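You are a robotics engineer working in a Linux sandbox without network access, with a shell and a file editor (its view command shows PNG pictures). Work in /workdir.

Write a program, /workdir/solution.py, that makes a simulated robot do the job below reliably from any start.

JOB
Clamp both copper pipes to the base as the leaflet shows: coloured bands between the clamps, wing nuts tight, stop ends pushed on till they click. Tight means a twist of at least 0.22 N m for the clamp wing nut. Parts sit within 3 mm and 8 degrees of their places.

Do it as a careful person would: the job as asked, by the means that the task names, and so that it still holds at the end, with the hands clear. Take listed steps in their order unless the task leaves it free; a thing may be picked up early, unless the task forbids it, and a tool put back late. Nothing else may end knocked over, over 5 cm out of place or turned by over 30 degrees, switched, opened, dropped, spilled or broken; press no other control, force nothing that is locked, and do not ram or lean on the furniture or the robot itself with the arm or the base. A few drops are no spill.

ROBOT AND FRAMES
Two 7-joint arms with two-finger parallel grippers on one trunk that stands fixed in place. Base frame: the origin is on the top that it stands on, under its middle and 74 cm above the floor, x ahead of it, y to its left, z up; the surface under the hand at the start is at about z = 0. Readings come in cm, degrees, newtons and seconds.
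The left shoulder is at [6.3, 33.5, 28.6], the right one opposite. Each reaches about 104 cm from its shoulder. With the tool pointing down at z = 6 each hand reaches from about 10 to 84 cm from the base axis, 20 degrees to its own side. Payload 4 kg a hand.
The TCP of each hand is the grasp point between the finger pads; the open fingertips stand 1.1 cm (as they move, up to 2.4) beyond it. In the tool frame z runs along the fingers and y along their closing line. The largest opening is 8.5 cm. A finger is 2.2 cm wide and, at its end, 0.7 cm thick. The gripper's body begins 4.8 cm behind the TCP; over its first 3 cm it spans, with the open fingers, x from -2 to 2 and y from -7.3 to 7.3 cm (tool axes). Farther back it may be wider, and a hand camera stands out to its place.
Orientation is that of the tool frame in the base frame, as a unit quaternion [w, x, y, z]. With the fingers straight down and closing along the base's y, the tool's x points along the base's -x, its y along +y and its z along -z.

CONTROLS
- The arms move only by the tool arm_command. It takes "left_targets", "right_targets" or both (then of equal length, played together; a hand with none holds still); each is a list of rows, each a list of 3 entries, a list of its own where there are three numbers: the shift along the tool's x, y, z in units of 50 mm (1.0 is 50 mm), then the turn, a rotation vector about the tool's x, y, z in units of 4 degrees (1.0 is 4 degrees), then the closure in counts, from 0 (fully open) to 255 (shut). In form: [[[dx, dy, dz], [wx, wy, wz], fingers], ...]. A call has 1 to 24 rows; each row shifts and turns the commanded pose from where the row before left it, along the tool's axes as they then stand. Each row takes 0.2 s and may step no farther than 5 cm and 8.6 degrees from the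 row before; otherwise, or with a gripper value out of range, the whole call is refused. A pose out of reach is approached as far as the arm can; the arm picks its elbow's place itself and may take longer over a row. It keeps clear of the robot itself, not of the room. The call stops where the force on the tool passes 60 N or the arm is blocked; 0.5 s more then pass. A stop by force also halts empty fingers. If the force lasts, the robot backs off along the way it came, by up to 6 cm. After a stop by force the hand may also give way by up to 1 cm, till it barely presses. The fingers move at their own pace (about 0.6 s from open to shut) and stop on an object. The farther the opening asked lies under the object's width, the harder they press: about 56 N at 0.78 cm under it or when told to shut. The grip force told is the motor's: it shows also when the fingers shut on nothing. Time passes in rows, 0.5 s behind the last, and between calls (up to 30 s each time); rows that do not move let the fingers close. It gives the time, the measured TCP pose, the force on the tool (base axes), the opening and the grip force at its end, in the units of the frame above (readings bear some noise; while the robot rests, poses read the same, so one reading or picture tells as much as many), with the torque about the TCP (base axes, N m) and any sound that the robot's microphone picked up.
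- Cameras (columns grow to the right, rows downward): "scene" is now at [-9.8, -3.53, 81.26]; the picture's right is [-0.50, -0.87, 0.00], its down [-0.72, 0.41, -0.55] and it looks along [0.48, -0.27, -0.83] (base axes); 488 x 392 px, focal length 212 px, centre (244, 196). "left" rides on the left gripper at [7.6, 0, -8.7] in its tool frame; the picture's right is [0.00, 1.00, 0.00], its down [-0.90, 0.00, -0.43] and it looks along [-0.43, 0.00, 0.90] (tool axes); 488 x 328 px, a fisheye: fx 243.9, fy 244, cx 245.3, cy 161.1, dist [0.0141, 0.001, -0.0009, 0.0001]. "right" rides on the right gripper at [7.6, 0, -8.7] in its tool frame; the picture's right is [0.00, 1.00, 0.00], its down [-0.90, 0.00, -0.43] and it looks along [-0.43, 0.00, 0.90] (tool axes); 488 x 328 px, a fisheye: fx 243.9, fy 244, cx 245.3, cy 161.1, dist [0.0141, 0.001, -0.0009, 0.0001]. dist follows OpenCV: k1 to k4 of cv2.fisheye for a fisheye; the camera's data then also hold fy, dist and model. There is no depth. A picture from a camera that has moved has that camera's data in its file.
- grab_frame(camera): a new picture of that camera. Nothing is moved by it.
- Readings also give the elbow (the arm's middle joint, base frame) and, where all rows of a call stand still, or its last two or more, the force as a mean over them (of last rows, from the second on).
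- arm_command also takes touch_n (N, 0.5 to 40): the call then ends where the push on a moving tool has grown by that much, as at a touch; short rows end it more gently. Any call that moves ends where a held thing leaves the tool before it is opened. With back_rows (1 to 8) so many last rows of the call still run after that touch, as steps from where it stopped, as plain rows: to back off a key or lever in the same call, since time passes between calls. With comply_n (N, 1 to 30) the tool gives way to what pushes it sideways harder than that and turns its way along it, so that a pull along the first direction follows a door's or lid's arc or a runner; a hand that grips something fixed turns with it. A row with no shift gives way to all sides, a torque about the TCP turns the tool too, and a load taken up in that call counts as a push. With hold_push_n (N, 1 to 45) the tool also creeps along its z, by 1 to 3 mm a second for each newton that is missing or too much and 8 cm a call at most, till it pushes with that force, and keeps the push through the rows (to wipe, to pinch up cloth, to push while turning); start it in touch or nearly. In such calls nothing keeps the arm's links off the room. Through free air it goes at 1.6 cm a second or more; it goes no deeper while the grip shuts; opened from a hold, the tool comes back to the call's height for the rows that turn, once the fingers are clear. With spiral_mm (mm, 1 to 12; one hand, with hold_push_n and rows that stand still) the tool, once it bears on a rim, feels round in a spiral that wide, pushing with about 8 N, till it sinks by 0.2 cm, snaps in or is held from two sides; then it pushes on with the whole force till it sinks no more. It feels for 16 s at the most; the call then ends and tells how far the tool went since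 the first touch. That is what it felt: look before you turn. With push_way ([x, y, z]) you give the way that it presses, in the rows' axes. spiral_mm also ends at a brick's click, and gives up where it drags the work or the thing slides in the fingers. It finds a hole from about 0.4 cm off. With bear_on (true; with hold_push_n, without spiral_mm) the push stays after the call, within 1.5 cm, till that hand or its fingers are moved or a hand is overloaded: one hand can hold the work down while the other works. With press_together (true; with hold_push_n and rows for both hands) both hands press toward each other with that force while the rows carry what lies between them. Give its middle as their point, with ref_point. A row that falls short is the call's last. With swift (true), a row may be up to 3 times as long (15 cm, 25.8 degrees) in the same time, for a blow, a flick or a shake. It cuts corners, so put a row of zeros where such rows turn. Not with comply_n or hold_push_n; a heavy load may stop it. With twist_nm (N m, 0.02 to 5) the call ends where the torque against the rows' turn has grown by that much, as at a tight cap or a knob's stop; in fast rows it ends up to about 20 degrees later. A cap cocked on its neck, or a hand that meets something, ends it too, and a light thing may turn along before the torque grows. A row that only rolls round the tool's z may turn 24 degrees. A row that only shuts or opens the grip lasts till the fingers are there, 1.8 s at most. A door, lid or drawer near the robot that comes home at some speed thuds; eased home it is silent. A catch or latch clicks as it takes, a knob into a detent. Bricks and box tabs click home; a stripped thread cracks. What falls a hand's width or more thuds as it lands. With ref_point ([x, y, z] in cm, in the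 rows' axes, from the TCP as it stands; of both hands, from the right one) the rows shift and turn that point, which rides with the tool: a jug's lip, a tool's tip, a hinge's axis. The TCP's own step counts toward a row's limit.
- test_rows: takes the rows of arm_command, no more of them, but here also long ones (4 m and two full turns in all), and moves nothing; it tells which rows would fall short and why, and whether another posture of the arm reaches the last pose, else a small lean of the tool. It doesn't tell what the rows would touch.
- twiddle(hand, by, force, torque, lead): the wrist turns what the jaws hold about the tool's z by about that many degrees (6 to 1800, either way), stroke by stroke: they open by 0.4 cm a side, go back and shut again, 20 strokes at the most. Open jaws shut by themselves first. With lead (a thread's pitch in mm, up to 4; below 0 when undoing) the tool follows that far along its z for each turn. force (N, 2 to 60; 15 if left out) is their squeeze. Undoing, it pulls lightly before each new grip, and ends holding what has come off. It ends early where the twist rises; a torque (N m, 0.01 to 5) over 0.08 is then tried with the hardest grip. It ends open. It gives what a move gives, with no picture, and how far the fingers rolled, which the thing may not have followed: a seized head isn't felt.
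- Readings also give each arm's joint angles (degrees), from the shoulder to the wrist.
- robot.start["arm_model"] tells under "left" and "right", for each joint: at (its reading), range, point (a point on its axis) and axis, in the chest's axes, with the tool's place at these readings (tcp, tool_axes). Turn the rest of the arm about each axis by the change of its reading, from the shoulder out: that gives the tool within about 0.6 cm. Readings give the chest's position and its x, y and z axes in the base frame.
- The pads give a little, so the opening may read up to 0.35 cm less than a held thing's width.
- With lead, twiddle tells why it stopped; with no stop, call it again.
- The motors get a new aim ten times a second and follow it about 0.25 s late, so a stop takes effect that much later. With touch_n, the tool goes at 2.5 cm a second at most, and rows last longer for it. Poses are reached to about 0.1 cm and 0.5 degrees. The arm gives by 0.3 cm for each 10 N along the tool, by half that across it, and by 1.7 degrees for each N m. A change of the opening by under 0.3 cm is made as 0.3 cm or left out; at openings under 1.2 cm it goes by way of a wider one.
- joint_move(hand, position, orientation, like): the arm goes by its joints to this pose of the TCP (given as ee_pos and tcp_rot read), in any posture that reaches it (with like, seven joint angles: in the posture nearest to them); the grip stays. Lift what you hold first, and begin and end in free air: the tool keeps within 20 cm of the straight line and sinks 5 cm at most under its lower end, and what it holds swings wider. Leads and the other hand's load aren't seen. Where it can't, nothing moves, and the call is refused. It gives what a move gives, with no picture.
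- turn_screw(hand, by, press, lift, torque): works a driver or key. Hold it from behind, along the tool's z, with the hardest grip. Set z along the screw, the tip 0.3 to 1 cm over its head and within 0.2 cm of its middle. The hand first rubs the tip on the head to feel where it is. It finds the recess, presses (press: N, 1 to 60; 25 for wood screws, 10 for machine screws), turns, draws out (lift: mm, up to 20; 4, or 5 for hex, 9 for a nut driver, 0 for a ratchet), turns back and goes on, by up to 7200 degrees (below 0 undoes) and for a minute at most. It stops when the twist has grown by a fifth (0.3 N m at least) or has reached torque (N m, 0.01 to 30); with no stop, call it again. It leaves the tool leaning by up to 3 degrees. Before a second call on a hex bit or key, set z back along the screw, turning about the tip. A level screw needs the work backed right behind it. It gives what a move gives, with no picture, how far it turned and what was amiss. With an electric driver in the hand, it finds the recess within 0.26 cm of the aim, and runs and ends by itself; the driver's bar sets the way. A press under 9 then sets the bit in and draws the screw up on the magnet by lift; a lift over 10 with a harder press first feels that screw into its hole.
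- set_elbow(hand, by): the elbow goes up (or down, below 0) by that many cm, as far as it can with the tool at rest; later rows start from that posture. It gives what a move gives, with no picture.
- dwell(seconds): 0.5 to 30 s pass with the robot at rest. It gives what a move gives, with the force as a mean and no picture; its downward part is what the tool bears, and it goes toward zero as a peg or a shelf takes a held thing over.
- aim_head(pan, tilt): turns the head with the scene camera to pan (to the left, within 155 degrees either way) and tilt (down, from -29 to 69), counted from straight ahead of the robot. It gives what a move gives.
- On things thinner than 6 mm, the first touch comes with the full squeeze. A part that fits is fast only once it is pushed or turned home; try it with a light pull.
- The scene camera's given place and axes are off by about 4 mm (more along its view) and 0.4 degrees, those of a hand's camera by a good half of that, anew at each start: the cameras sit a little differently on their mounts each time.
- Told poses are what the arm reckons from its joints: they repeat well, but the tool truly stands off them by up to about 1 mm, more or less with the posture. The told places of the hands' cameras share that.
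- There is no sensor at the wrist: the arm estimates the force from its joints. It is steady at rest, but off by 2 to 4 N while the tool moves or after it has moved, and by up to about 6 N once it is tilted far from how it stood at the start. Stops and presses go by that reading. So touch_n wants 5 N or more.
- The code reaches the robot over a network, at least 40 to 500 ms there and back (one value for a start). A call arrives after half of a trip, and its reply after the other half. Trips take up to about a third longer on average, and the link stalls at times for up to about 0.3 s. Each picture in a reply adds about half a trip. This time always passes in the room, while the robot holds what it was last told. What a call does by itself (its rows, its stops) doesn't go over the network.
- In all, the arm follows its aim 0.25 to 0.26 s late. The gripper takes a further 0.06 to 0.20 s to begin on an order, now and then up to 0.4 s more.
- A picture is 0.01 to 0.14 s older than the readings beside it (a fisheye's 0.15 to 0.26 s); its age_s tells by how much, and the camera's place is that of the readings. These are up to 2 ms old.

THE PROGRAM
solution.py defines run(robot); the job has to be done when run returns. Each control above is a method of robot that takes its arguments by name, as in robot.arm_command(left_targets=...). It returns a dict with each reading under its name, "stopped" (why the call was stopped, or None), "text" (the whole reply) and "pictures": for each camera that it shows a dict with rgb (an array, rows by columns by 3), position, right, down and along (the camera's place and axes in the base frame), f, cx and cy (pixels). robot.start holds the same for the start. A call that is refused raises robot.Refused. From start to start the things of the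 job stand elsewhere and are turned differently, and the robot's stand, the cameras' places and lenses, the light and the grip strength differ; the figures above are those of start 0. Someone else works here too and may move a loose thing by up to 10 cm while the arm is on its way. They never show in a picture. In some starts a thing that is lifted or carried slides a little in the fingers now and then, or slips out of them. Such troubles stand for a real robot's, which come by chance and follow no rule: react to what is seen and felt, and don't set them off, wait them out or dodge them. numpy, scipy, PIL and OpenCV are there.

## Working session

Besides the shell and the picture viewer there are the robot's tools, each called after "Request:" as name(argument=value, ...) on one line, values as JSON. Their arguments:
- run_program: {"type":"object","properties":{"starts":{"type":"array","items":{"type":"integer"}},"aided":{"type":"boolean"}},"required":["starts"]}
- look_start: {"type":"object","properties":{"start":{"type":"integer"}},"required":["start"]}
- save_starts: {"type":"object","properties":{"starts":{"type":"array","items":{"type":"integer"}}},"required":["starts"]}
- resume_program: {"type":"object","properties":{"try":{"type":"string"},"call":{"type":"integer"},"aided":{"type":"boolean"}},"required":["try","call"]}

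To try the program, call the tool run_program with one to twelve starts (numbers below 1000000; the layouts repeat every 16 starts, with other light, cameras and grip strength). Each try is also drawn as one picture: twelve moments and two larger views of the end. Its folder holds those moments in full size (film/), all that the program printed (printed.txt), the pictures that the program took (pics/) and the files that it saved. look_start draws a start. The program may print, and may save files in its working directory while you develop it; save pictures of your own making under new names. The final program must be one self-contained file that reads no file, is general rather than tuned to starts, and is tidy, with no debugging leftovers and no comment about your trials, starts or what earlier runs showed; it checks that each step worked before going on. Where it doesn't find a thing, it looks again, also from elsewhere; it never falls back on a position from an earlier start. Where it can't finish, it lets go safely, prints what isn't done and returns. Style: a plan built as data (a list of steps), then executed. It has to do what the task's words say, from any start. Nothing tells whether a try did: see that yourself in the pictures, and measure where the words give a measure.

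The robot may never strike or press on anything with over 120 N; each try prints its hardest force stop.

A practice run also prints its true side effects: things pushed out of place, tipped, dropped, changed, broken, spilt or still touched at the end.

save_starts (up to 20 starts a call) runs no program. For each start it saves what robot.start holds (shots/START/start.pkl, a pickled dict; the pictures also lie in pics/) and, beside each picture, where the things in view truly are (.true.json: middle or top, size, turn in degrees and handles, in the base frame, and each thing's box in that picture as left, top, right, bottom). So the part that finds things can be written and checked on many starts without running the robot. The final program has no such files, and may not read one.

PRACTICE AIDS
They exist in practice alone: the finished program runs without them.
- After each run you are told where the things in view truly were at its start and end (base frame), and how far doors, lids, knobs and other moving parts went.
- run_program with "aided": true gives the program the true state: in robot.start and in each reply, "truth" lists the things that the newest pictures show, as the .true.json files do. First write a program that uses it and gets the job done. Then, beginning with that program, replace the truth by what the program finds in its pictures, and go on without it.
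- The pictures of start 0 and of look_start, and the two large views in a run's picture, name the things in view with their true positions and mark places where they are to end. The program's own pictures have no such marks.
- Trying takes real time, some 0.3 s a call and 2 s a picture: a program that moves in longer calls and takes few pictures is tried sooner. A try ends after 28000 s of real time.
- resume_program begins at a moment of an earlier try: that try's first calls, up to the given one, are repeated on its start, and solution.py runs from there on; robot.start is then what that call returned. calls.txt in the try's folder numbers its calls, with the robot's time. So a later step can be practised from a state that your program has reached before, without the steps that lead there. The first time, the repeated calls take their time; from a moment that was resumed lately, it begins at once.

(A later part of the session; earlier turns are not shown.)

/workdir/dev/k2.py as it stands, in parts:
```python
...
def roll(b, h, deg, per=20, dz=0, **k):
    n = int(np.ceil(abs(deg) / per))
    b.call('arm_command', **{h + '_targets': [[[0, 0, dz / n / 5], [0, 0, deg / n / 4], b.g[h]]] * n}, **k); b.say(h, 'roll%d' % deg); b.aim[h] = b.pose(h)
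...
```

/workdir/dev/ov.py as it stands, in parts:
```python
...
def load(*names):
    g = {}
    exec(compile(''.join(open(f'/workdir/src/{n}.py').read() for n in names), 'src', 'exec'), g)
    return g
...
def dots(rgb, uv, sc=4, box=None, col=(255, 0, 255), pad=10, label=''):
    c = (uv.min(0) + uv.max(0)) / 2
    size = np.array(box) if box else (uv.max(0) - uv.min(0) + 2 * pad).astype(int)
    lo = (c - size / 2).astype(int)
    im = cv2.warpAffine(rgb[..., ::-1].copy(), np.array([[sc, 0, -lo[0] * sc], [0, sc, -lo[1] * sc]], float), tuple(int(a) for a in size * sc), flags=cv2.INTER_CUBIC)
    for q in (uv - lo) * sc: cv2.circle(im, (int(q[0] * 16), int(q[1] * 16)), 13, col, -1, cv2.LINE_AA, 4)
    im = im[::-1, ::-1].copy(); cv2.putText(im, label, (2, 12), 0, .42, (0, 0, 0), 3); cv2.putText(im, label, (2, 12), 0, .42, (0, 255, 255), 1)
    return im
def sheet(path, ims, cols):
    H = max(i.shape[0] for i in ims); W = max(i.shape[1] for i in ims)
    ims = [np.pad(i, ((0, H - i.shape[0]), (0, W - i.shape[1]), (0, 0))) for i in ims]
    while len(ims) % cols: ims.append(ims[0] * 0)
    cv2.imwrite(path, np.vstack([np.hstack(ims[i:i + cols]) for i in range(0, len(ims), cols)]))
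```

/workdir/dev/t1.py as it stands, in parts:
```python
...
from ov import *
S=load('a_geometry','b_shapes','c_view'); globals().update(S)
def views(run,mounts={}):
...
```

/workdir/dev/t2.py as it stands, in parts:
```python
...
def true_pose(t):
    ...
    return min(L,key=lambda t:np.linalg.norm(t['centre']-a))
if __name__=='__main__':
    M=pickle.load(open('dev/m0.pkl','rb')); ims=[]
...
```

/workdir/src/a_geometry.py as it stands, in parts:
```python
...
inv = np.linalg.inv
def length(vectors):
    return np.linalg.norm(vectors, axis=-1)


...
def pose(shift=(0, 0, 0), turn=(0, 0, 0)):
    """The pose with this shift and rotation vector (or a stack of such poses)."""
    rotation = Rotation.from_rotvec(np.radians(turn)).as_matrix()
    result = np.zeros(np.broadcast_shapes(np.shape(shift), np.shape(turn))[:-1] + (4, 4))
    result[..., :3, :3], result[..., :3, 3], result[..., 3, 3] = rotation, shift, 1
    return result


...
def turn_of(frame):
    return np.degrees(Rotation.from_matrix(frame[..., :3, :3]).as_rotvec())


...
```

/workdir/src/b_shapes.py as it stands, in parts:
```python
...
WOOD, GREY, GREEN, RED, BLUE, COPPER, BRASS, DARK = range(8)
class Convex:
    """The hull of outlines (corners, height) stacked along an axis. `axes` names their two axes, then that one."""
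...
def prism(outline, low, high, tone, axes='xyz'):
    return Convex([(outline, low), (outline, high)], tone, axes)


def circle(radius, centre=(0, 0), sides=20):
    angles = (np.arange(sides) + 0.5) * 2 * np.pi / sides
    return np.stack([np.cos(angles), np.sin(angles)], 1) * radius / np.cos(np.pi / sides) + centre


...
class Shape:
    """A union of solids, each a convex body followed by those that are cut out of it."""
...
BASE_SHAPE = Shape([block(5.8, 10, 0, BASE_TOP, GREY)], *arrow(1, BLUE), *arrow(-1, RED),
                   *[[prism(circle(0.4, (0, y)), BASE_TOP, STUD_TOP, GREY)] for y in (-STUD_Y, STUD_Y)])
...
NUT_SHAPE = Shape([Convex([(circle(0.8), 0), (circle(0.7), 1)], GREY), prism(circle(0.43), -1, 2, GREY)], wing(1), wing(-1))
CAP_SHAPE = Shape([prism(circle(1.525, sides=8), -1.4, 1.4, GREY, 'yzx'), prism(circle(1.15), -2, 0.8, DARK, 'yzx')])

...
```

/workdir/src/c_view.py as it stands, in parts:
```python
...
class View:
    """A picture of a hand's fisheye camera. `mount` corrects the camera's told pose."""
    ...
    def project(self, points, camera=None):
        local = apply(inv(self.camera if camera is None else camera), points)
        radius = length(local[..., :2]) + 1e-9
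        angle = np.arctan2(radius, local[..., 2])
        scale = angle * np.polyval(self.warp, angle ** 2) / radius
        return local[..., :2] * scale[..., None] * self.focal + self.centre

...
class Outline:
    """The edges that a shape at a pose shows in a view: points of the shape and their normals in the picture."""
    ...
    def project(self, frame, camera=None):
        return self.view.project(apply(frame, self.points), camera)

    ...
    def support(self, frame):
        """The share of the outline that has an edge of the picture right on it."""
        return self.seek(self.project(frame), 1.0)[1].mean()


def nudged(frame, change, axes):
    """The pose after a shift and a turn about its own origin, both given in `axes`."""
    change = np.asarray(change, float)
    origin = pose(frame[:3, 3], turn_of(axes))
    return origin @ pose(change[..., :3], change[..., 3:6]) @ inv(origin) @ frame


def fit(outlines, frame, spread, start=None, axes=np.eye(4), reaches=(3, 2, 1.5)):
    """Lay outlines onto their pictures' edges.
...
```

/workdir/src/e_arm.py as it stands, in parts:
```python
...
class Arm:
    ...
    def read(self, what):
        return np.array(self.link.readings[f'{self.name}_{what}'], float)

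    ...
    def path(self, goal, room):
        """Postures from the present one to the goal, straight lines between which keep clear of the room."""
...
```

Request:
run_program(starts=[17,3,9,13,22], aided=true)

```text
start 17: the program ran to its end; ended at 289 s after 128 calls; force stops 0; side effects: none; picture: runs/026_start17/film.png
truly, at the start (base frame, cm): clamp shell middle [21.7, 44.3, 0.9], turned 112.0 degrees; clamp shell middle [14.7, 54.8, 0.9], turned -65.0 degrees; clamp cover plate middle [20.1, 18.8, 0.5], turned -159.0 degrees; clamp shell middle [29.5, 5.3, 0.9], turned 7.0 degrees; clamp shell middle [14.1, -10.2, 0.9], turned -67.0 degrees; clamp cover plate middle [55.4, 14.7, 0.5], turned 166.0 degrees; red banded pipe middle [46.3, 41.9, 1.9], turned -105.0 degrees; blue banded pipe middle [44.9, 2.6, 1.9], turned -87.0 degrees; clamp wing nut middle [33.3, 55.6, 0.6], turned 112.0 degrees; clamp wing nut middle [39.9, -18.6, 0.6], turned 36.0 degrees; pipe stop end middle [34.4, 40.7, 1.5], turned 116.0 degrees; pipe stop end middle [11.4, 15.7, 1.5], turned 116.0 degrees; blue pipe holder middle [44.9, 2.3, 0.8], turned -87.0 degrees; red pipe holder middle [46.4, 42.2, 0.8], turned -105.0 degrees; clamp base middle [33.0, 22.0, 2.8], turned -90.0 degrees; black parts bin middle [64.0, 70.0, 3.0], turned -90.0 degrees
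truly, at the end (base frame, cm): clamp shell middle [21.7, 44.3, 0.9], turned 112.0 degrees; clamp shell middle [14.7, 54.8, 0.9], turned -65.0 degrees; clamp cover plate middle [20.1, 18.8, 0.5], turned -159.0 degrees; clamp shell middle [29.5, 5.3, 0.9], turned 7.0 degrees; clamp shell middle [14.1, -10.2, 0.9], turned -67.0 degrees; clamp cover plate middle [55.4, 14.7, 0.5], turned 166.0 degrees; red banded pipe middle [46.3, 41.9, 1.9], turned -105.0 degrees; blue banded pipe middle [44.9, 2.6, 1.9], turned -87.0 degrees; clamp wing nut middle [33.3, 55.6, 0.6], turned 112.0 degrees; clamp wing nut middle [39.9, -18.6, 0.6], turned 36.0 degrees; pipe stop end middle [34.4, 40.7, 1.5], turned 116.0 degrees; pipe stop end middle [11.4, 15.7, 1.5], turned 116.0 degrees; red pipe holder middle [46.4, 42.2, 0.8], turned -105.0 degrees
288.9 18

start 3: the program ran to its end; ended at 270 s after 124 calls; force stops 0; side effects: none; picture: runs/026_start3/film.png
truly, at the start (base frame, cm): clamp shell middle [10.9, 14.7, 0.9], turned 4.0 degrees; clamp shell middle [22.1, 37.1, 0.9], turned -109.0 degrees; clamp cover plate middle [29.3, 56.5, 0.5], turned 93.0 degrees; clamp shell middle [24.9, -2.5, 0.9], turned -37.0 degrees; clamp shell middle [23.3, -15.6, 0.9], turned -51.0 degrees; clamp cover plate middle [4.6, -14.4, 0.5], turned 159.0 degrees; red banded pipe middle [40.4, 34.4, 1.9], turned -101.0 degrees; blue banded pipe middle [42.4, 0.3, 1.9], turned -81.0 degrees; clamp wing nut middle [33.3, 44.9, 0.6], turned 77.0 degrees; clamp wing nut middle [31.9, -0.3, 0.6], turned -114.0 degrees; pipe stop end middle [13.1, 25.9, 1.5], turned 112.0 degrees; pipe stop end middle [17.5, 0.6, 1.5], turned 94.0 degrees; blue pipe holder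 middle [42.5, 0.0, 0.8], turned -81.0 degrees; red pipe holder middle [40.5, 34.7, 0.8], turned -101.0 degrees; clamp base middle [28.0, 17.0, 2.8], turned -90.0 degrees; pipe run leaflet middle [61.3, 19.3, 13.3], turned -97.0 degrees
truly, at the end (base frame, cm): clamp shell middle [10.9, 14.7, 0.9], turned 4.0 degrees; clamp shell middle [22.1, 37.1, 0.9], turned -109.0 degrees; clamp cover plate middle [29.3, 56.5, 0.5], turned 93.0 degrees; clamp shell middle [24.9, -2.5, 0.9], turned -37.0 degrees; clamp shell middle [23.3, -15.6, 0.9], turned -51.0 degrees; clamp cover plate middle [4.6, -14.4, 0.5], turned 159.0 degrees; red banded pipe middle [40.4, 34.4, 1.9], turned -101.0 degrees; blue banded pipe middle [42.4, 0.3, 1.9], turned -81.0 degrees; clamp wing nut middle [33.3, 44.9, 0.6], turned 77.0 degrees; clamp wing nut middle [31.9, -0.3, 0.6], turned -114.0 degrees; pipe stop end middle [13.1, 25.9, 1.5], turned 112.0 degrees; pipe stop end middle [17.5, 0.6, 1.5], turned 94.0 degrees; red pipe holder middle [40.5, 34.7, 0.8], turned -101.0 degrees; black parts bin middle [59.0, 65.0, 3.0], turned -90.0 degrees
269.6 18

start 9: the program ran to its end; ended at 248 s after 110 calls; force stops 0; side effects: none; picture: runs/026_start9/film.png
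truly, at the start (base frame, cm): clamp shell middle [26.6, 39.5, 0.9], turned -168.0 degrees; clamp shell middle [12.6, 49.8, 0.9], turned -124.0 degrees; clamp cover plate middle [53.0, 34.2, 0.5], turned 30.0 degrees; clamp shell middle [14.7, 26.2, 0.9], turned -45.0 degrees; clamp shell middle [11.5, -8.6, 0.9], turned -75.0 degrees; clamp cover plate middle [40.2, 3.6, 0.5], turned -171.0 degrees; red banded pipe middle [43.8, 40.4, 1.9], turned -94.0 degrees; blue banded pipe middle [50.9, 7.7, 1.9], turned -73.0 degrees; clamp wing nut middle [41.7, 66.8, 0.6], turned 160.0 degrees; clamp wing nut middle [33.2, -2.8, 0.6], turned -86.0 degrees; pipe stop end middle [18.6, 37.8, 1.5], turned 61.0 degrees; pipe stop end middle [17.1, 9.0, 1.5], turned 108.0 degrees; red pipe holder middle [43.8, 40.7, 0.8], turned -94.0 degrees; blue pipe holder middle [51.0, 7.4, 0.8], turned -73.0 degrees; clamp base middle [33.0, 22.0, 2.8], turned -90.0 degrees; pipe run leaflet middle [68.5, 22.7, 13.3], turned -92.0 degrees
truly, at the end (base frame, cm): clamp shell middle [26.6, 39.5, 0.9], turned -168.0 degrees; clamp cover plate middle [53.0, 34.2, 0.5], turned 30.0 degrees; clamp shell middle [14.7, 26.2, 0.9], turned -45.0 degrees; clamp shell middle [11.5, -8.6, 0.9], turned -75.0 degrees; clamp cover plate middle [40.2, 3.6, 0.5], turned -171.0 degrees; red banded pipe middle [43.8, 40.4, 1.9], turned -94.0 degrees; blue banded pipe middle [50.9, 7.7, 1.9], turned -73.0 degrees; clamp wing nut middle [41.7, 66.8, 0.6], turned 160.0 degrees; clamp wing nut middle [33.2, -2.8, 0.6], turned -86.0 degrees; pipe stop end middle [18.6, 37.8, 1.5], turned 61.0 degrees; pipe stop end middle [17.1, 9.0, 1.5], turned 108.0 degrees; red pipe holder middle [43.8, 40.7, 0.8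], turned -94.0 degrees
248.2 18

start 13: the program ran to its end; ended at 253 s after 124 calls; force stops 0; side effects: none; picture: runs/026_start13/film.png
truly, at the start (base frame, cm): clamp shell middle [21.7, 19.9, 0.9], turned 75.0 degrees; clamp shell middle [9.1, 45.6, 0.9], turned -73.0 degrees; clamp cover plate middle [19.8, 44.8, 0.5], turned 149.0 degrees; clamp shell middle [27.6, 5.0, 0.9], turned -143.0 degrees; clamp shell middle [12.6, -7.3, 0.9], turned -63.0 degrees; clamp cover plate middle [37.4, -9.4, 0.5], turned -180.0 degrees; red banded pipe middle [43.3, 43.8, 1.9], turned -95.0 degrees; blue banded pipe middle [42.9, 4.9, 1.9], turned -88.0 degrees; clamp wing nut middle [31.2, 55.2, 1.1], turned -86.0 degrees; clamp wing nut middle [43.2, -14.2, 0.6], turned 3.0 degrees; pipe stop end middle [21.6, 34.1, 1.5], turned 71.0 degrees; pipe stop end middle [13.9, 12.6, 1.5], turned 101.0 degrees; blue pipe holder middle [43.0, 4.6, 0.8], turned -88.0 degrees; red pipe holder middle [43.3, 44.1, 0.8], turned -95.0 degrees; pipe run leaflet middle [62.7, 25.6, 13.3], turned -84.0 degrees; clamp base middle [33.0, 22.0, 2.8], turned -90.0 degrees
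truly, at the end (base frame, cm): clamp shell middle [21.7, 19.9, 0.9], turned 75.0 degrees; clamp shell middle [9.1, 45.6, 0.9], turned -73.0 degrees; clamp cover plate middle [19.8, 44.8, 0.5], turned 149.0 degrees; clamp shell middle [27.6, 5.0, 0.9], turned -143.0 degrees; clamp shell middle [12.6, -7.3, 0.9], turned -63.0 degrees; clamp cover plate middle [37.4, -9.4, 0.5], turned -180.0 degrees; red banded pipe middle [43.3, 43.8, 1.9], turned -95.0 degrees; blue banded pipe middle [42.9, 4.9, 1.9], turned -88.0 degrees; clamp wing nut middle [31.2, 55.2, 1.1], turned -86.0 degrees; clamp wing nut middle [43.2, -14.2, 0.6], turned 3.0 degrees; pipe stop end middle [21.6, 34.1, 1.5], turned 71.0 degrees; pipe stop end middle [13.9, 12.6, 1.5], turned 101.0 degrees; red pipe holder middle [43.3, 44.1, 0.8], turned -95.0 degrees
252.9 18

start 22: the program ran to its end; ended at 278 s after 120 calls; force stops 0; side effects: none; picture: runs/026_start22/film.png
truly, at the start (base frame, cm): clamp shell middle [13.8, -20.4, 0.9], turned 85.0 degrees; clamp shell middle [25.5, 13.4, 0.9], turned -96.0 degrees; clamp cover plate middle [8.9, -9.1, 0.5], turned -41.0 degrees; clamp shell middle [36.8, -42.7, 0.9], turned -91.0 degrees; clamp shell middle [23.0, -40.4, 0.9], turned -74.0 degrees; clamp cover plate middle [13.8, -45.0, 0.5], turned 110.0 degrees; red banded pipe middle [44.2, 1.2, 1.9], turned -87.0 degrees; blue banded pipe middle [47.4, -32.6, 1.9], turned -86.0 degrees; clamp wing nut middle [39.6, 23.2, 0.6], turned -77.0 degrees; clamp wing nut middle [23.4, -55.1, 0.6], turned 25.0 degrees; pipe stop end middle [32.6, -4.5, 1.5], turned 93.0 degrees; pipe stop end middle [33.5, -35.6, 1.5], turned 80.0 degrees; red pipe holder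 middle [44.1, 1.5, 0.8], turned -87.0 degrees; clamp base middle [33.0, -18.0, 2.8], turned -90.0 degrees; blue pipe holder middle [47.4, -32.9, 0.8], turned -86.0 degrees; pipe run leaflet middle [65.4, -26.8, 13.3], turned -100.0 degrees
truly, at the end (base frame, cm): clamp shell middle [13.8, -20.4, 0.9], turned 85.0 degrees; clamp shell middle [25.5, 13.4, 0.9], turned -96.0 degrees; clamp cover plate middle [8.9, -9.1, 0.5], turned -41.0 degrees; clamp shell middle [36.8, -42.7, 0.9], turned -91.0 degrees; clamp shell middle [23.0, -40.4, 0.9], turned -74.0 degrees; clamp cover plate middle [13.8, -45.0, 0.5], turned 110.0 degrees; red banded pipe middle [44.2, 1.2, 1.9], turned -87.0 degrees; blue banded pipe middle [47.4, -32.6, 1.9], turned -86.0 degrees; clamp wing nut middle [39.6, 23.2, 0.6], turned -77.0 degrees; clamp wing nut middle [23.4, -55.1, 0.6], turned 25.0 degrees; pipe stop end middle [32.6, -4.5, 1.5], turned 93.0 degrees; pipe stop end middle [33.5, -35.6, 1.5], turned 80.0 degrees
277.5 19
```

```bash
cd /workdir; cat runs/026_start*/trace.txt; python3 - <<'E'
import pickle,cv2,numpy as np
ims=[]
for s,idx in ((17,(0,1,2,3,4,5)),(22,(0,5,6,7,10,11))):
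    L=pickle.load(open(f'runs/026_start{s}/log.pkl','rb')); print([(l['tag'][-8:],l['hand'][0]) for l in L]) if s==17 else 0
    ims+=[L[i]['pic']['rgb'][...,::-1] for i in idx]
cv2.imwrite('v/a.png',np.vstack([np.hstack(ims[i:i+3]) for i in range(0,12,3)]))
E
```

```text
unreachable clamp shell
unreachable clamp cover plate
unreachable clamp shell
unreachable clamp shell
unreachable clamp cover plate
unreachable pipe stop end
unreachable pipe stop end
unreachable clamp shell
unreachable clamp shell
unreachable pipe stop end
unreachable pipe stop end
[('survey', 'l'), ('survey', 'l'), ('survey', 'l'), ('survey', 'l'), ('survey', 'l'), ('survey', 'l'), ('survey', 'r'), ('survey', 'r'), ('survey', 'r'), ('survey', 'r'), ('survey', 'r'), ('survey', 'r'), ('cal', 'l'), ('cal', 'l'), ('cal', 'l'), ('mp shell', 'l'), ('mp shell', 'l'), ('mp shell', 'l'), ('er plate', 'l'), ('ded pipe', 'l'), ('ded pipe', 'l'), ('wing nut', 'l'), ('wing nut', 'l'), ('stop end', 'l'), ('stop end', 'l'), ('cal', 'r'), ('cal', 'r'), ('cal', 'r'), ('er plate', 'r'), ('wing nut', 'r'), ('wing nut', 'r'), ('stop end', 'r'), ('stop end', 'r')]
```

View /workdir/v/a.png

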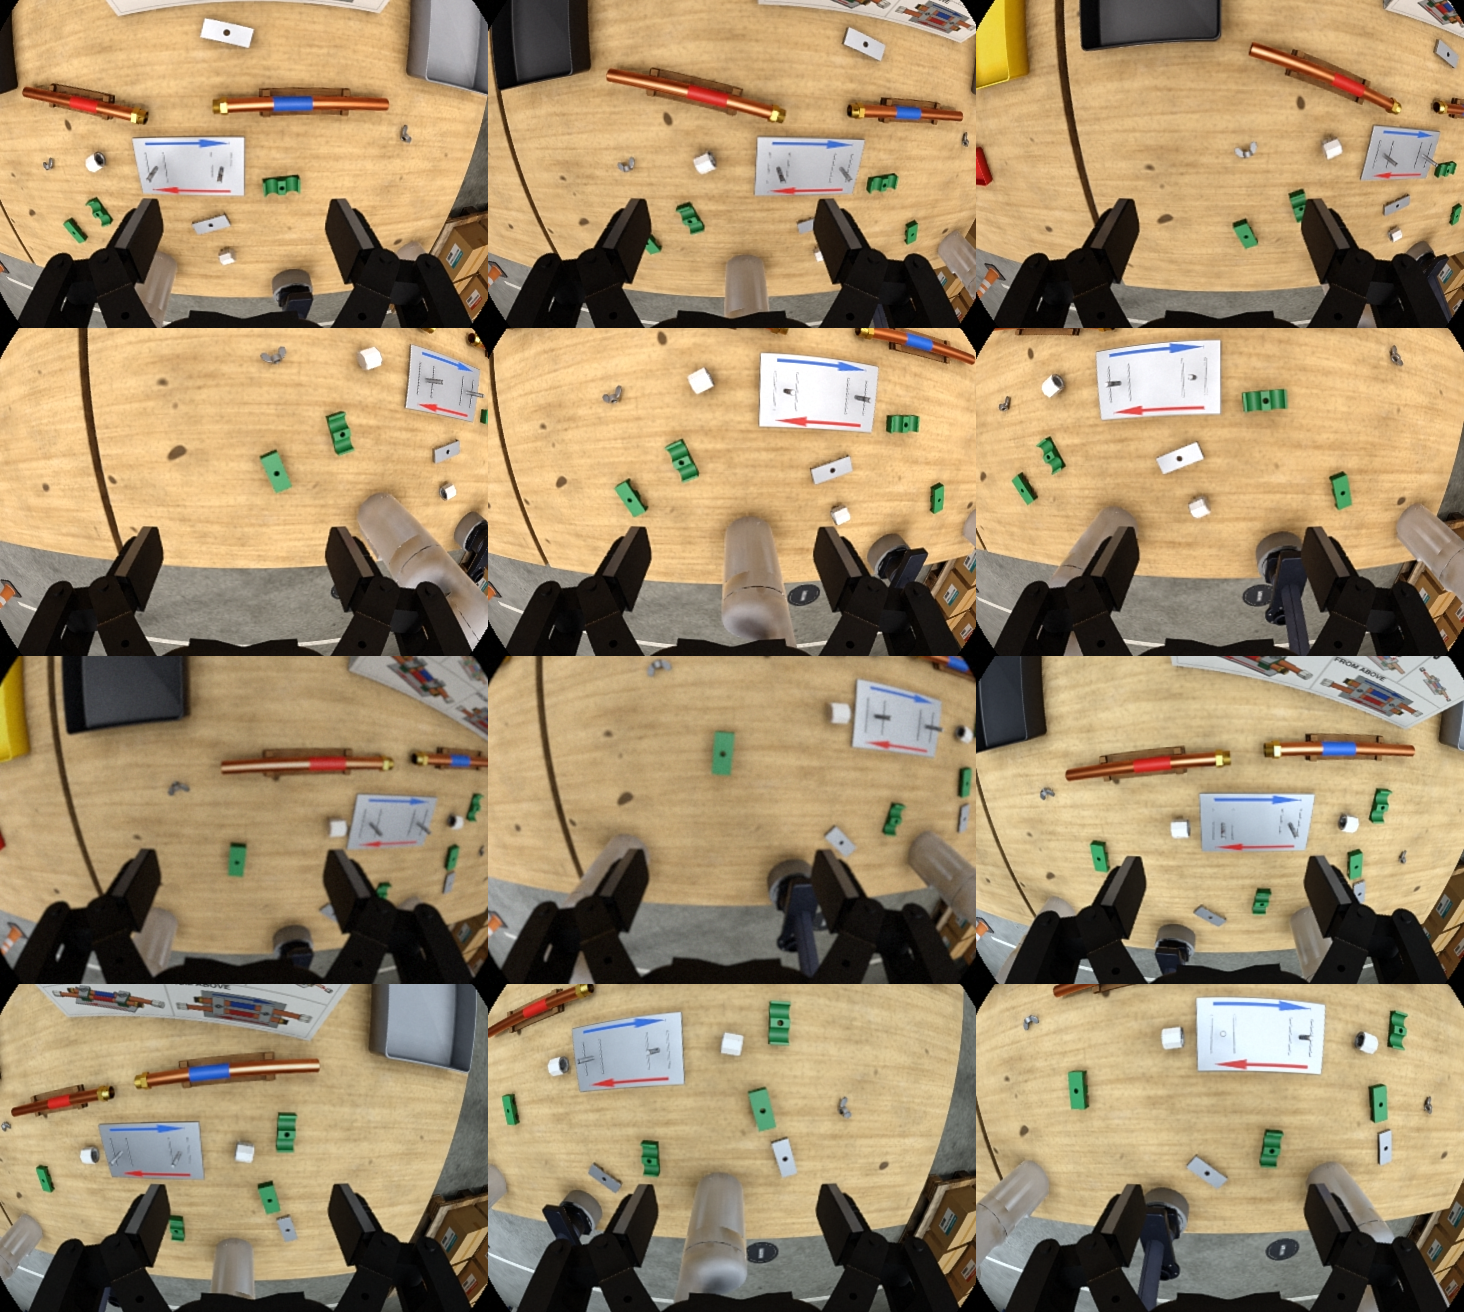

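```bash
cd /workdir; cat > dev/t3.py <<'E'
import sys, time, glob, json; sys.path.insert(0,'dev')
from ov import *
S=load('a_geometry','b_shapes','c_view'); globals().update(S)
def tones(view):
    rgb = cv2.GaussianBlur(view.rgb, (0, 0), 0.6) + 4
    red, green, blue = np.moveaxis(rgb, -1, 0)
    warmth, redness, light = (red - blue) / (red + blue), (red - green) / (red + green), np.log(red + green)
    woody = (warmth > 0.14) & (warmth < 0.45) & (redness > 0.02) & (redness < 0.16) & (red > 90)
    for _ in range(2):
        usual = [np.median(f[woody]) for f in (warmth, redness, light)]
        woody = (np.abs(warmth - usual[0]) < 0.07) & (np.abs(redness - usual[1]) < 0.03) & (np.abs(light - usual[2]) < 0.4)
    blur = lambda a: cv2.resize(cv2.GaussianBlur(cv2.resize(a.astype(np.float32), None, fx=.25, fy=.25, interpolation=cv2.INTER_AREA), (0, 0), 4), a.shape[::-1])
    weight = blur(woody) + 0.02
    w0, r0, l0 = [(blur(f * woody) + 0.02 * u) / weight for f, u in zip((warmth, redness, light), usual)]
    shade = np.maximum(l0 - light, 0)
    out = np.zeros(warmth.shape, np.uint8)
    out[w0 - warmth + 0.17 * shade > 0.085] = GREY
    out[(redness - r0 > 0.08) & (warmth > w0 + 0.08)] = COPPER
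    out[(warmth - w0 > 0.17) & (redness - r0 < 0.07)] = BRASS
    out[(shade > 1.2) & (out != COPPER)] = DARK
    out[(green > 1.18 * red) & (green > 1.15 * blue)] = GREEN
    out[(warmth < -0.22) & (blue > 1.15 * green)] = BLUE
    out[(redness > 0.4) & (green < 1.35 * blue)] = RED
    return out, usual
PAL=np.array([(90,150,190),(255,255,255),(0,160,0),(0,0,255),(255,0,0),(0,80,160),(0,230,230),(0,0,0)],np.uint8)
def logview(l,m=np.eye(4)):
    T=pose(l['ee_pos'],np.degrees(Rotation.from_quat(np.roll(l['tcp_rot'],-1)).as_rotvec())); return View(l['pic'],T,l['opening'],m)
if __name__=='__main__':
    ims=[]; nuts=[]
    for s in (17,3,9,13,22):
        L=pickle.load(open(f'runs/026_start{s}/log.pkl','rb'))
        for i in (0,6): t,u=tones(logview(L[i])); print(s,i,np.round(u,2),end=' '); ims.append(PAL[t][:260])
        for l in L:
            if 'nut' in l['tag'] or 'stop' in l['tag']:
                v=logview(l); t,_=tones(v); c=v.project(np.array([[*l['ee_pos'][:2],.8]]))[0].astype(int)
                cut=lambda a: cv2.resize(a[c[1]-30:c[1]+30,c[0]-32:c[0]+32][::-1,::-1],None,fx=2,fy=2,interpolation=cv2.INTER_NEAREST)
                nuts.append((l['tag'],np.vstack([cut(l['pic']['rgb'][...,::-1]),cut(PAL[t])])))
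    sheet('v/a.png',ims[:9],3); sheet('v/b.png',[n[1] for n in sorted(nuts,key=lambda n:n[0])],12)
E
python3 dev/t3.py
```

```text
17 0 [0.27 0.1  6.04] 17 6 [0.27 0.09 5.98] 3 0 [0.28 0.09 6.  ] 3 6 [0.3 0.1 5.9] 9 0 [0.28 0.11 6.09] 9 6 [0.28 0.1  6.05] 13 0 [0.25 0.08 6.17] 13 6 [0.26 0.09 6.16] 22 0 [0.23 0.08 5.81] 22 6 [0.2  0.06 6.02] 
```

View /workdir/v/a.png

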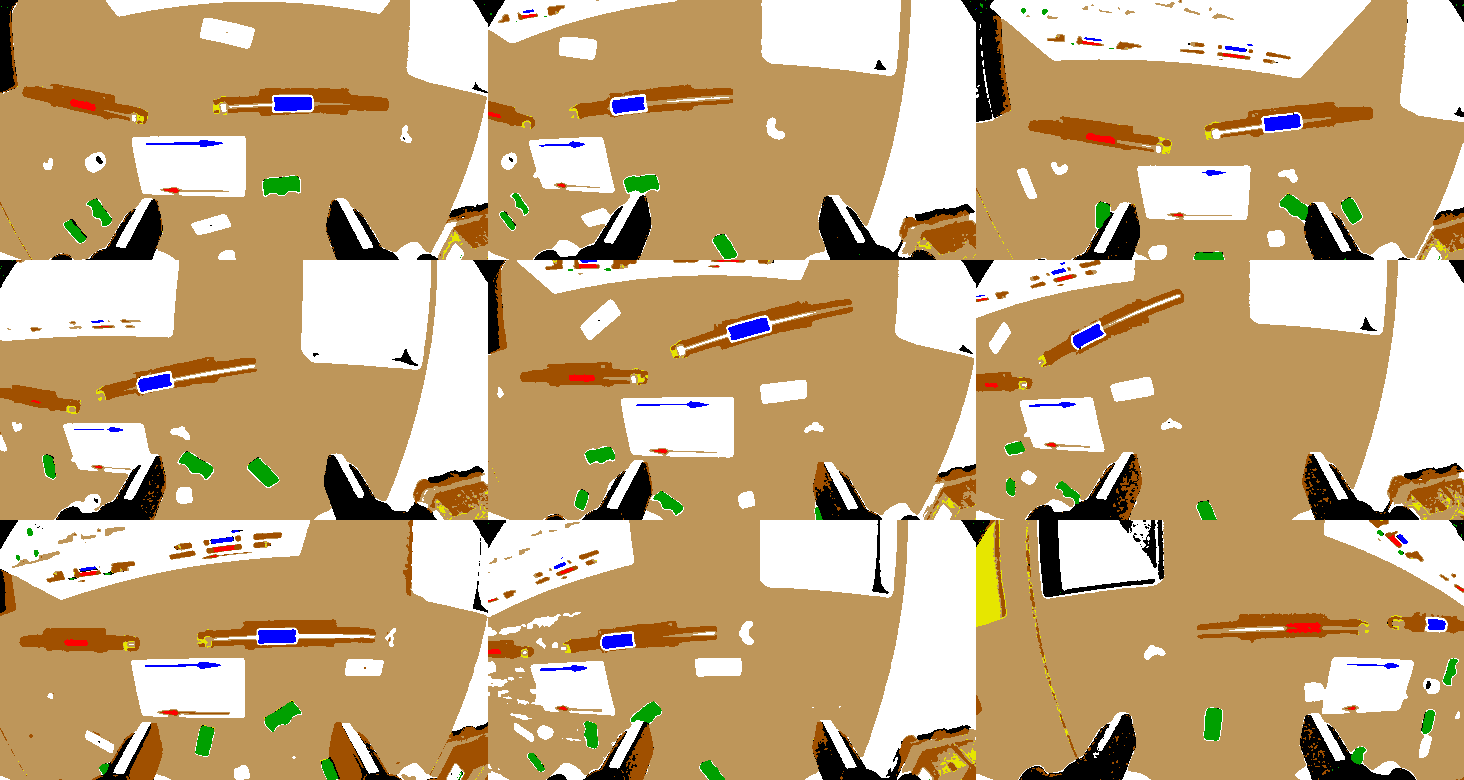

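View /workdir/v/b.png

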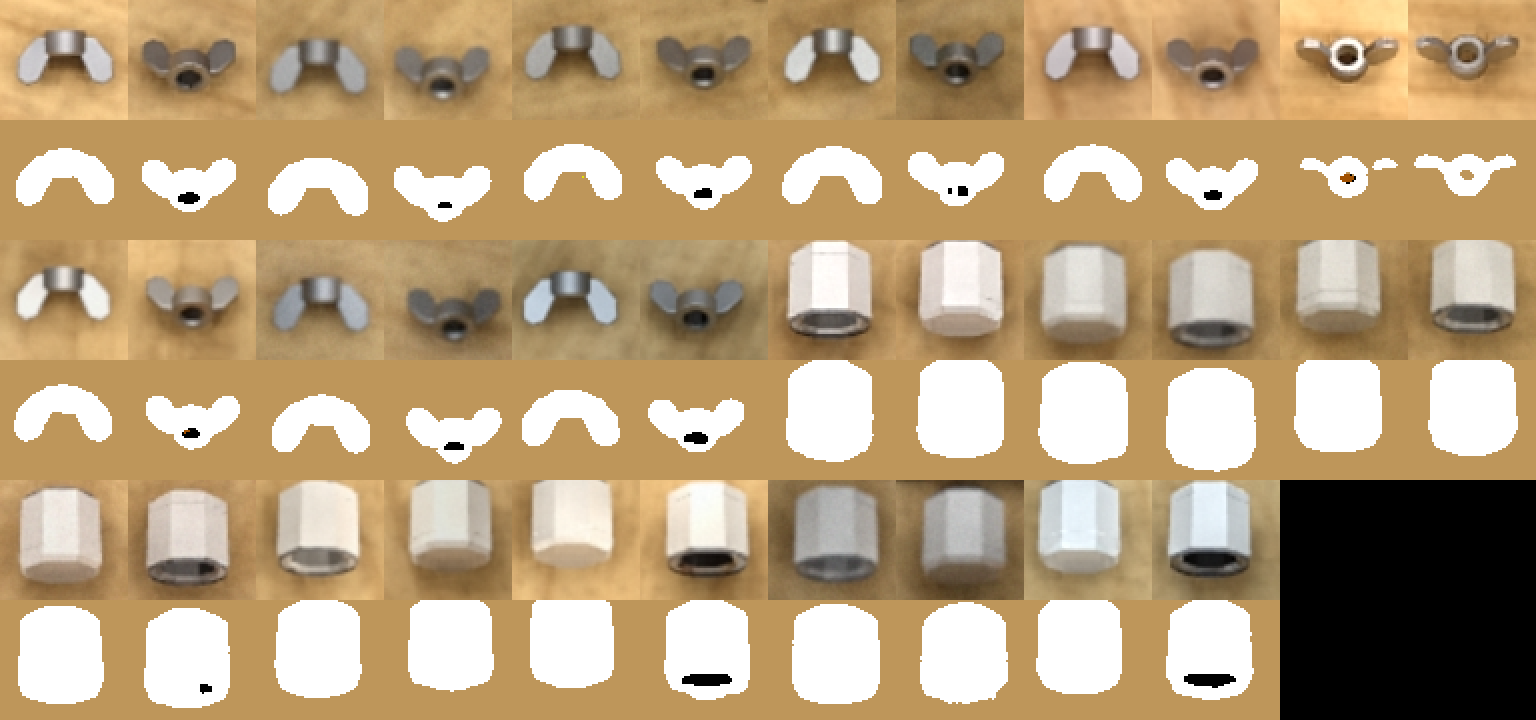

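```bash
cd /workdir; python3 - <<'E'
s=open('src/b_shapes.py').read()
a=s.index('CAP_SHAPE ='); b=s.index('\n',a)
s=s[:a]+'''CAP_SHAPE = Shape([Convex([(circle(1.525, sides=8), -1.3), (circle(1.525, sides=8), 1.2), (circle(1.32, sides=8), 1.4)], GREY, 'yzx'),
                   prism(circle(1.13), -2, 0.8, GREY, 'yzx')],
                  [prism(circle(1.42), -1.4, -1.3, GREY, 'yzx'), prism(circle(1.13), -2, 0.8, GREY, 'yzx')])'''+s[b:]
open('src/b_shapes.py','w').write(s)
E
cat > dev/t4.py <<'E'
from t3 import *
from t2 import true_pose
def mounts(L):
    out={}; B0=[t for l in L for t in l['truth'] if t['name']=='clamp base'][0]['centre']
    for h in('left','right'):
        vs=[logview(l) for l in L if l['tag']=='cal' and l['hand']==h]; B=pose((*B0[:2],0)); m=np.eye(4)
        for reaches in ((10,7,4),(3,2,1.5),(1.5,1.5)):
            O=[Outline(v,BASE_SHAPE,B) for v in vs]
            c=fit(O,B,[1,1,.05,.5,.5,3,.3,.3,1,.5,.5,.1],reaches=reaches); B=nudged(B,c,np.eye(4)); m=m@pose(c[6:9],c[9:])
            for v in vs: v.camera=v.told@m
        print(h[0],(B[:3,3]-[*B0[:2],0]).round(2),turn_of(B).round(2),m[:3,3].round(2),turn_of(m).round(2),[float(round(o.support(B),2)) for o in O]); out[h]=m
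    return out
if __name__=='__main__':
    ims=[]; MM={}
    for s in (17,3,9,13,22):
        L=pickle.load(open(f'runs/026_start{s}/log.pkl','rb')); M=MM[s]=mounts(L)
        for l in L:
            if 'stop' in l['tag'] and s in (17,13,22) or 'banded' in l['tag'] and s in (17,):
                v=logview(l,M[l['hand']]); t=min([t for t in l['truth'] if t['name']==l['tag']],key=lambda t:length(np.subtract(t['centre'],l['ee_pos'])))
                sh,P=true_pose(t); P0=P
                for r in ((3,2),(1.5,1.5)):
                    o=Outline(v,sh,P); c=fit([o],P,[.3,.3,.05,.5,.5,5],reaches=r); P=nudged(P,c,np.eye(4))
                o=Outline(v,sh,P); print(l['tag'][:9],(P[:3,3]-P0[:3,3]).round(2),turn_of(P@inv(P0)).round(1),o.support(P).round(2))
                if 'stop' in l['tag']: ims.append(dots(l['pic']['rgb'],o.project(P),5.5,box=(62,66)))
                else: pp=dots(l['pic']['rgb'],o.project(P),2.2,box=(155,330))
    pickle.dump(MM,open('dev/mm.pkl','wb'))
    sheet('v/a.png',ims[:8],4); cv2.imwrite('v/b.png',np.rot90(pp))
E
sed -i "s/^S=load.*/S=load('a_geometry','b_shapes','c_view'); globals().update(S)/" dev/t1.py; python3 dev/t4.py
```

```text
l [-0.09 -0.01  0.  ] [-0.24 -0.    0.07] [ 0.07 -0.04 -0.08] [-0.19  0.07 -0.  ] [1.0, 0.97, 0.99]
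r [ 0.04  0.11 -0.01] [-0.4  -0.38 -0.13] [-0.15  0.14 -0.05] [-0.46  0.16  0.01] [0.96, 0.99, 0.95]
red bande [-0.06 -0.08  0.11] [-0.4  0.1 -0. ] 0.97
blue band [-0.11  0.08  0.08] [-0.9 -0.1  0. ] 0.98
pipe stop [-0.09  0.06  0.16] [0.4 0.  0.9] 0.84
pipe stop [-0.08  0.06  0.13] [ 0.1  0.1 -0.2] 0.89
pipe stop [0.05 0.01 0.1 ] [-1.  -0.2 -1.6] 0.52
pipe stop [-0.01  0.07  0.13] [ 0.6  0.3 -0.3] 0.77
l [-0.08 -0.05  0.  ] [ 0.13 -0.06  0.13] [-0.04 -0.26 -0.06] [-0.27  0.19  0.01] [0.99, 0.96, 0.99]
r [-0.08  0.06 -0.01] [-0.01 -0.11  0.21] [-0.09  0.22 -0.86] [-0.    0.49  0.01] [0.97, 0.99, 0.98]
l [-0.11 -0.11  0.  ] [ 0.13 -0.03 -0.19] [ 0.04 -0.16 -0.38] [-0.11  0.11 -0.  ] [0.96, 0.97, 0.99]
r [-0.09  0.07 -0.  ] [-0.43 -0.09 -0.1 ] [ 0.04  0.31 -0.51] [-0.15 -0.25 -0.  ] [0.96, 1.0, 0.96]
l [ 0.03 -0.21  0.  ] [0.22 0.07 0.29] [-0.2  -0.16  0.26] [-0.14  0.57  0.01] [0.95, 0.98, 0.98]
r [-0.13  0.05  0.  ] [ 0.4  -0.36  0.29] [-0.05 -0.06 -0.54] [0.17 0.23 0.01] [0.99, 0.96, 0.98]
pipe stop [-0.04 -0.01  0.15] [-0.  -0.3 -0.8] 0.71
pipe stop [-0.13  0.03  0.15] [-0.2  0.  -0.5] 0.93
pipe stop [-0.11 -0.02  0.02] [ 0.4 -0.   0.4] 0.54
pipe stop [-0.2   0.02  0.06] [ 0.8 -0.   0.1] 0.86
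l [ 0.05  0.11 -0.01] [ 0.22 -0.08 -0.08] [ 0.31  0.32 -0.17] [ 0.02 -0.2  -0.01] [0.97, 0.96, 0.94]
r [-0.   -0.02 -0.  ] [0.13 0.05 0.29] [-0.35 -0.08 -0.48] [-0.3   0.39  0.01] [1.0, 0.95, 0.98]
pipe stop [0.05 0.09 0.13] [0.8 0.  2.1] 0.69
pipe stop [0.07 0.1  0.11] [ 0.1 -0.  -0. ] 0.82
pipe stop [ 0.02 -0.1   0.02] [ 0.5 -0.1 -0.3] 0.64
pipe stop [-0.07 -0.04  0.08] [ 0.2 -0.1 -1.2] 0.81
```

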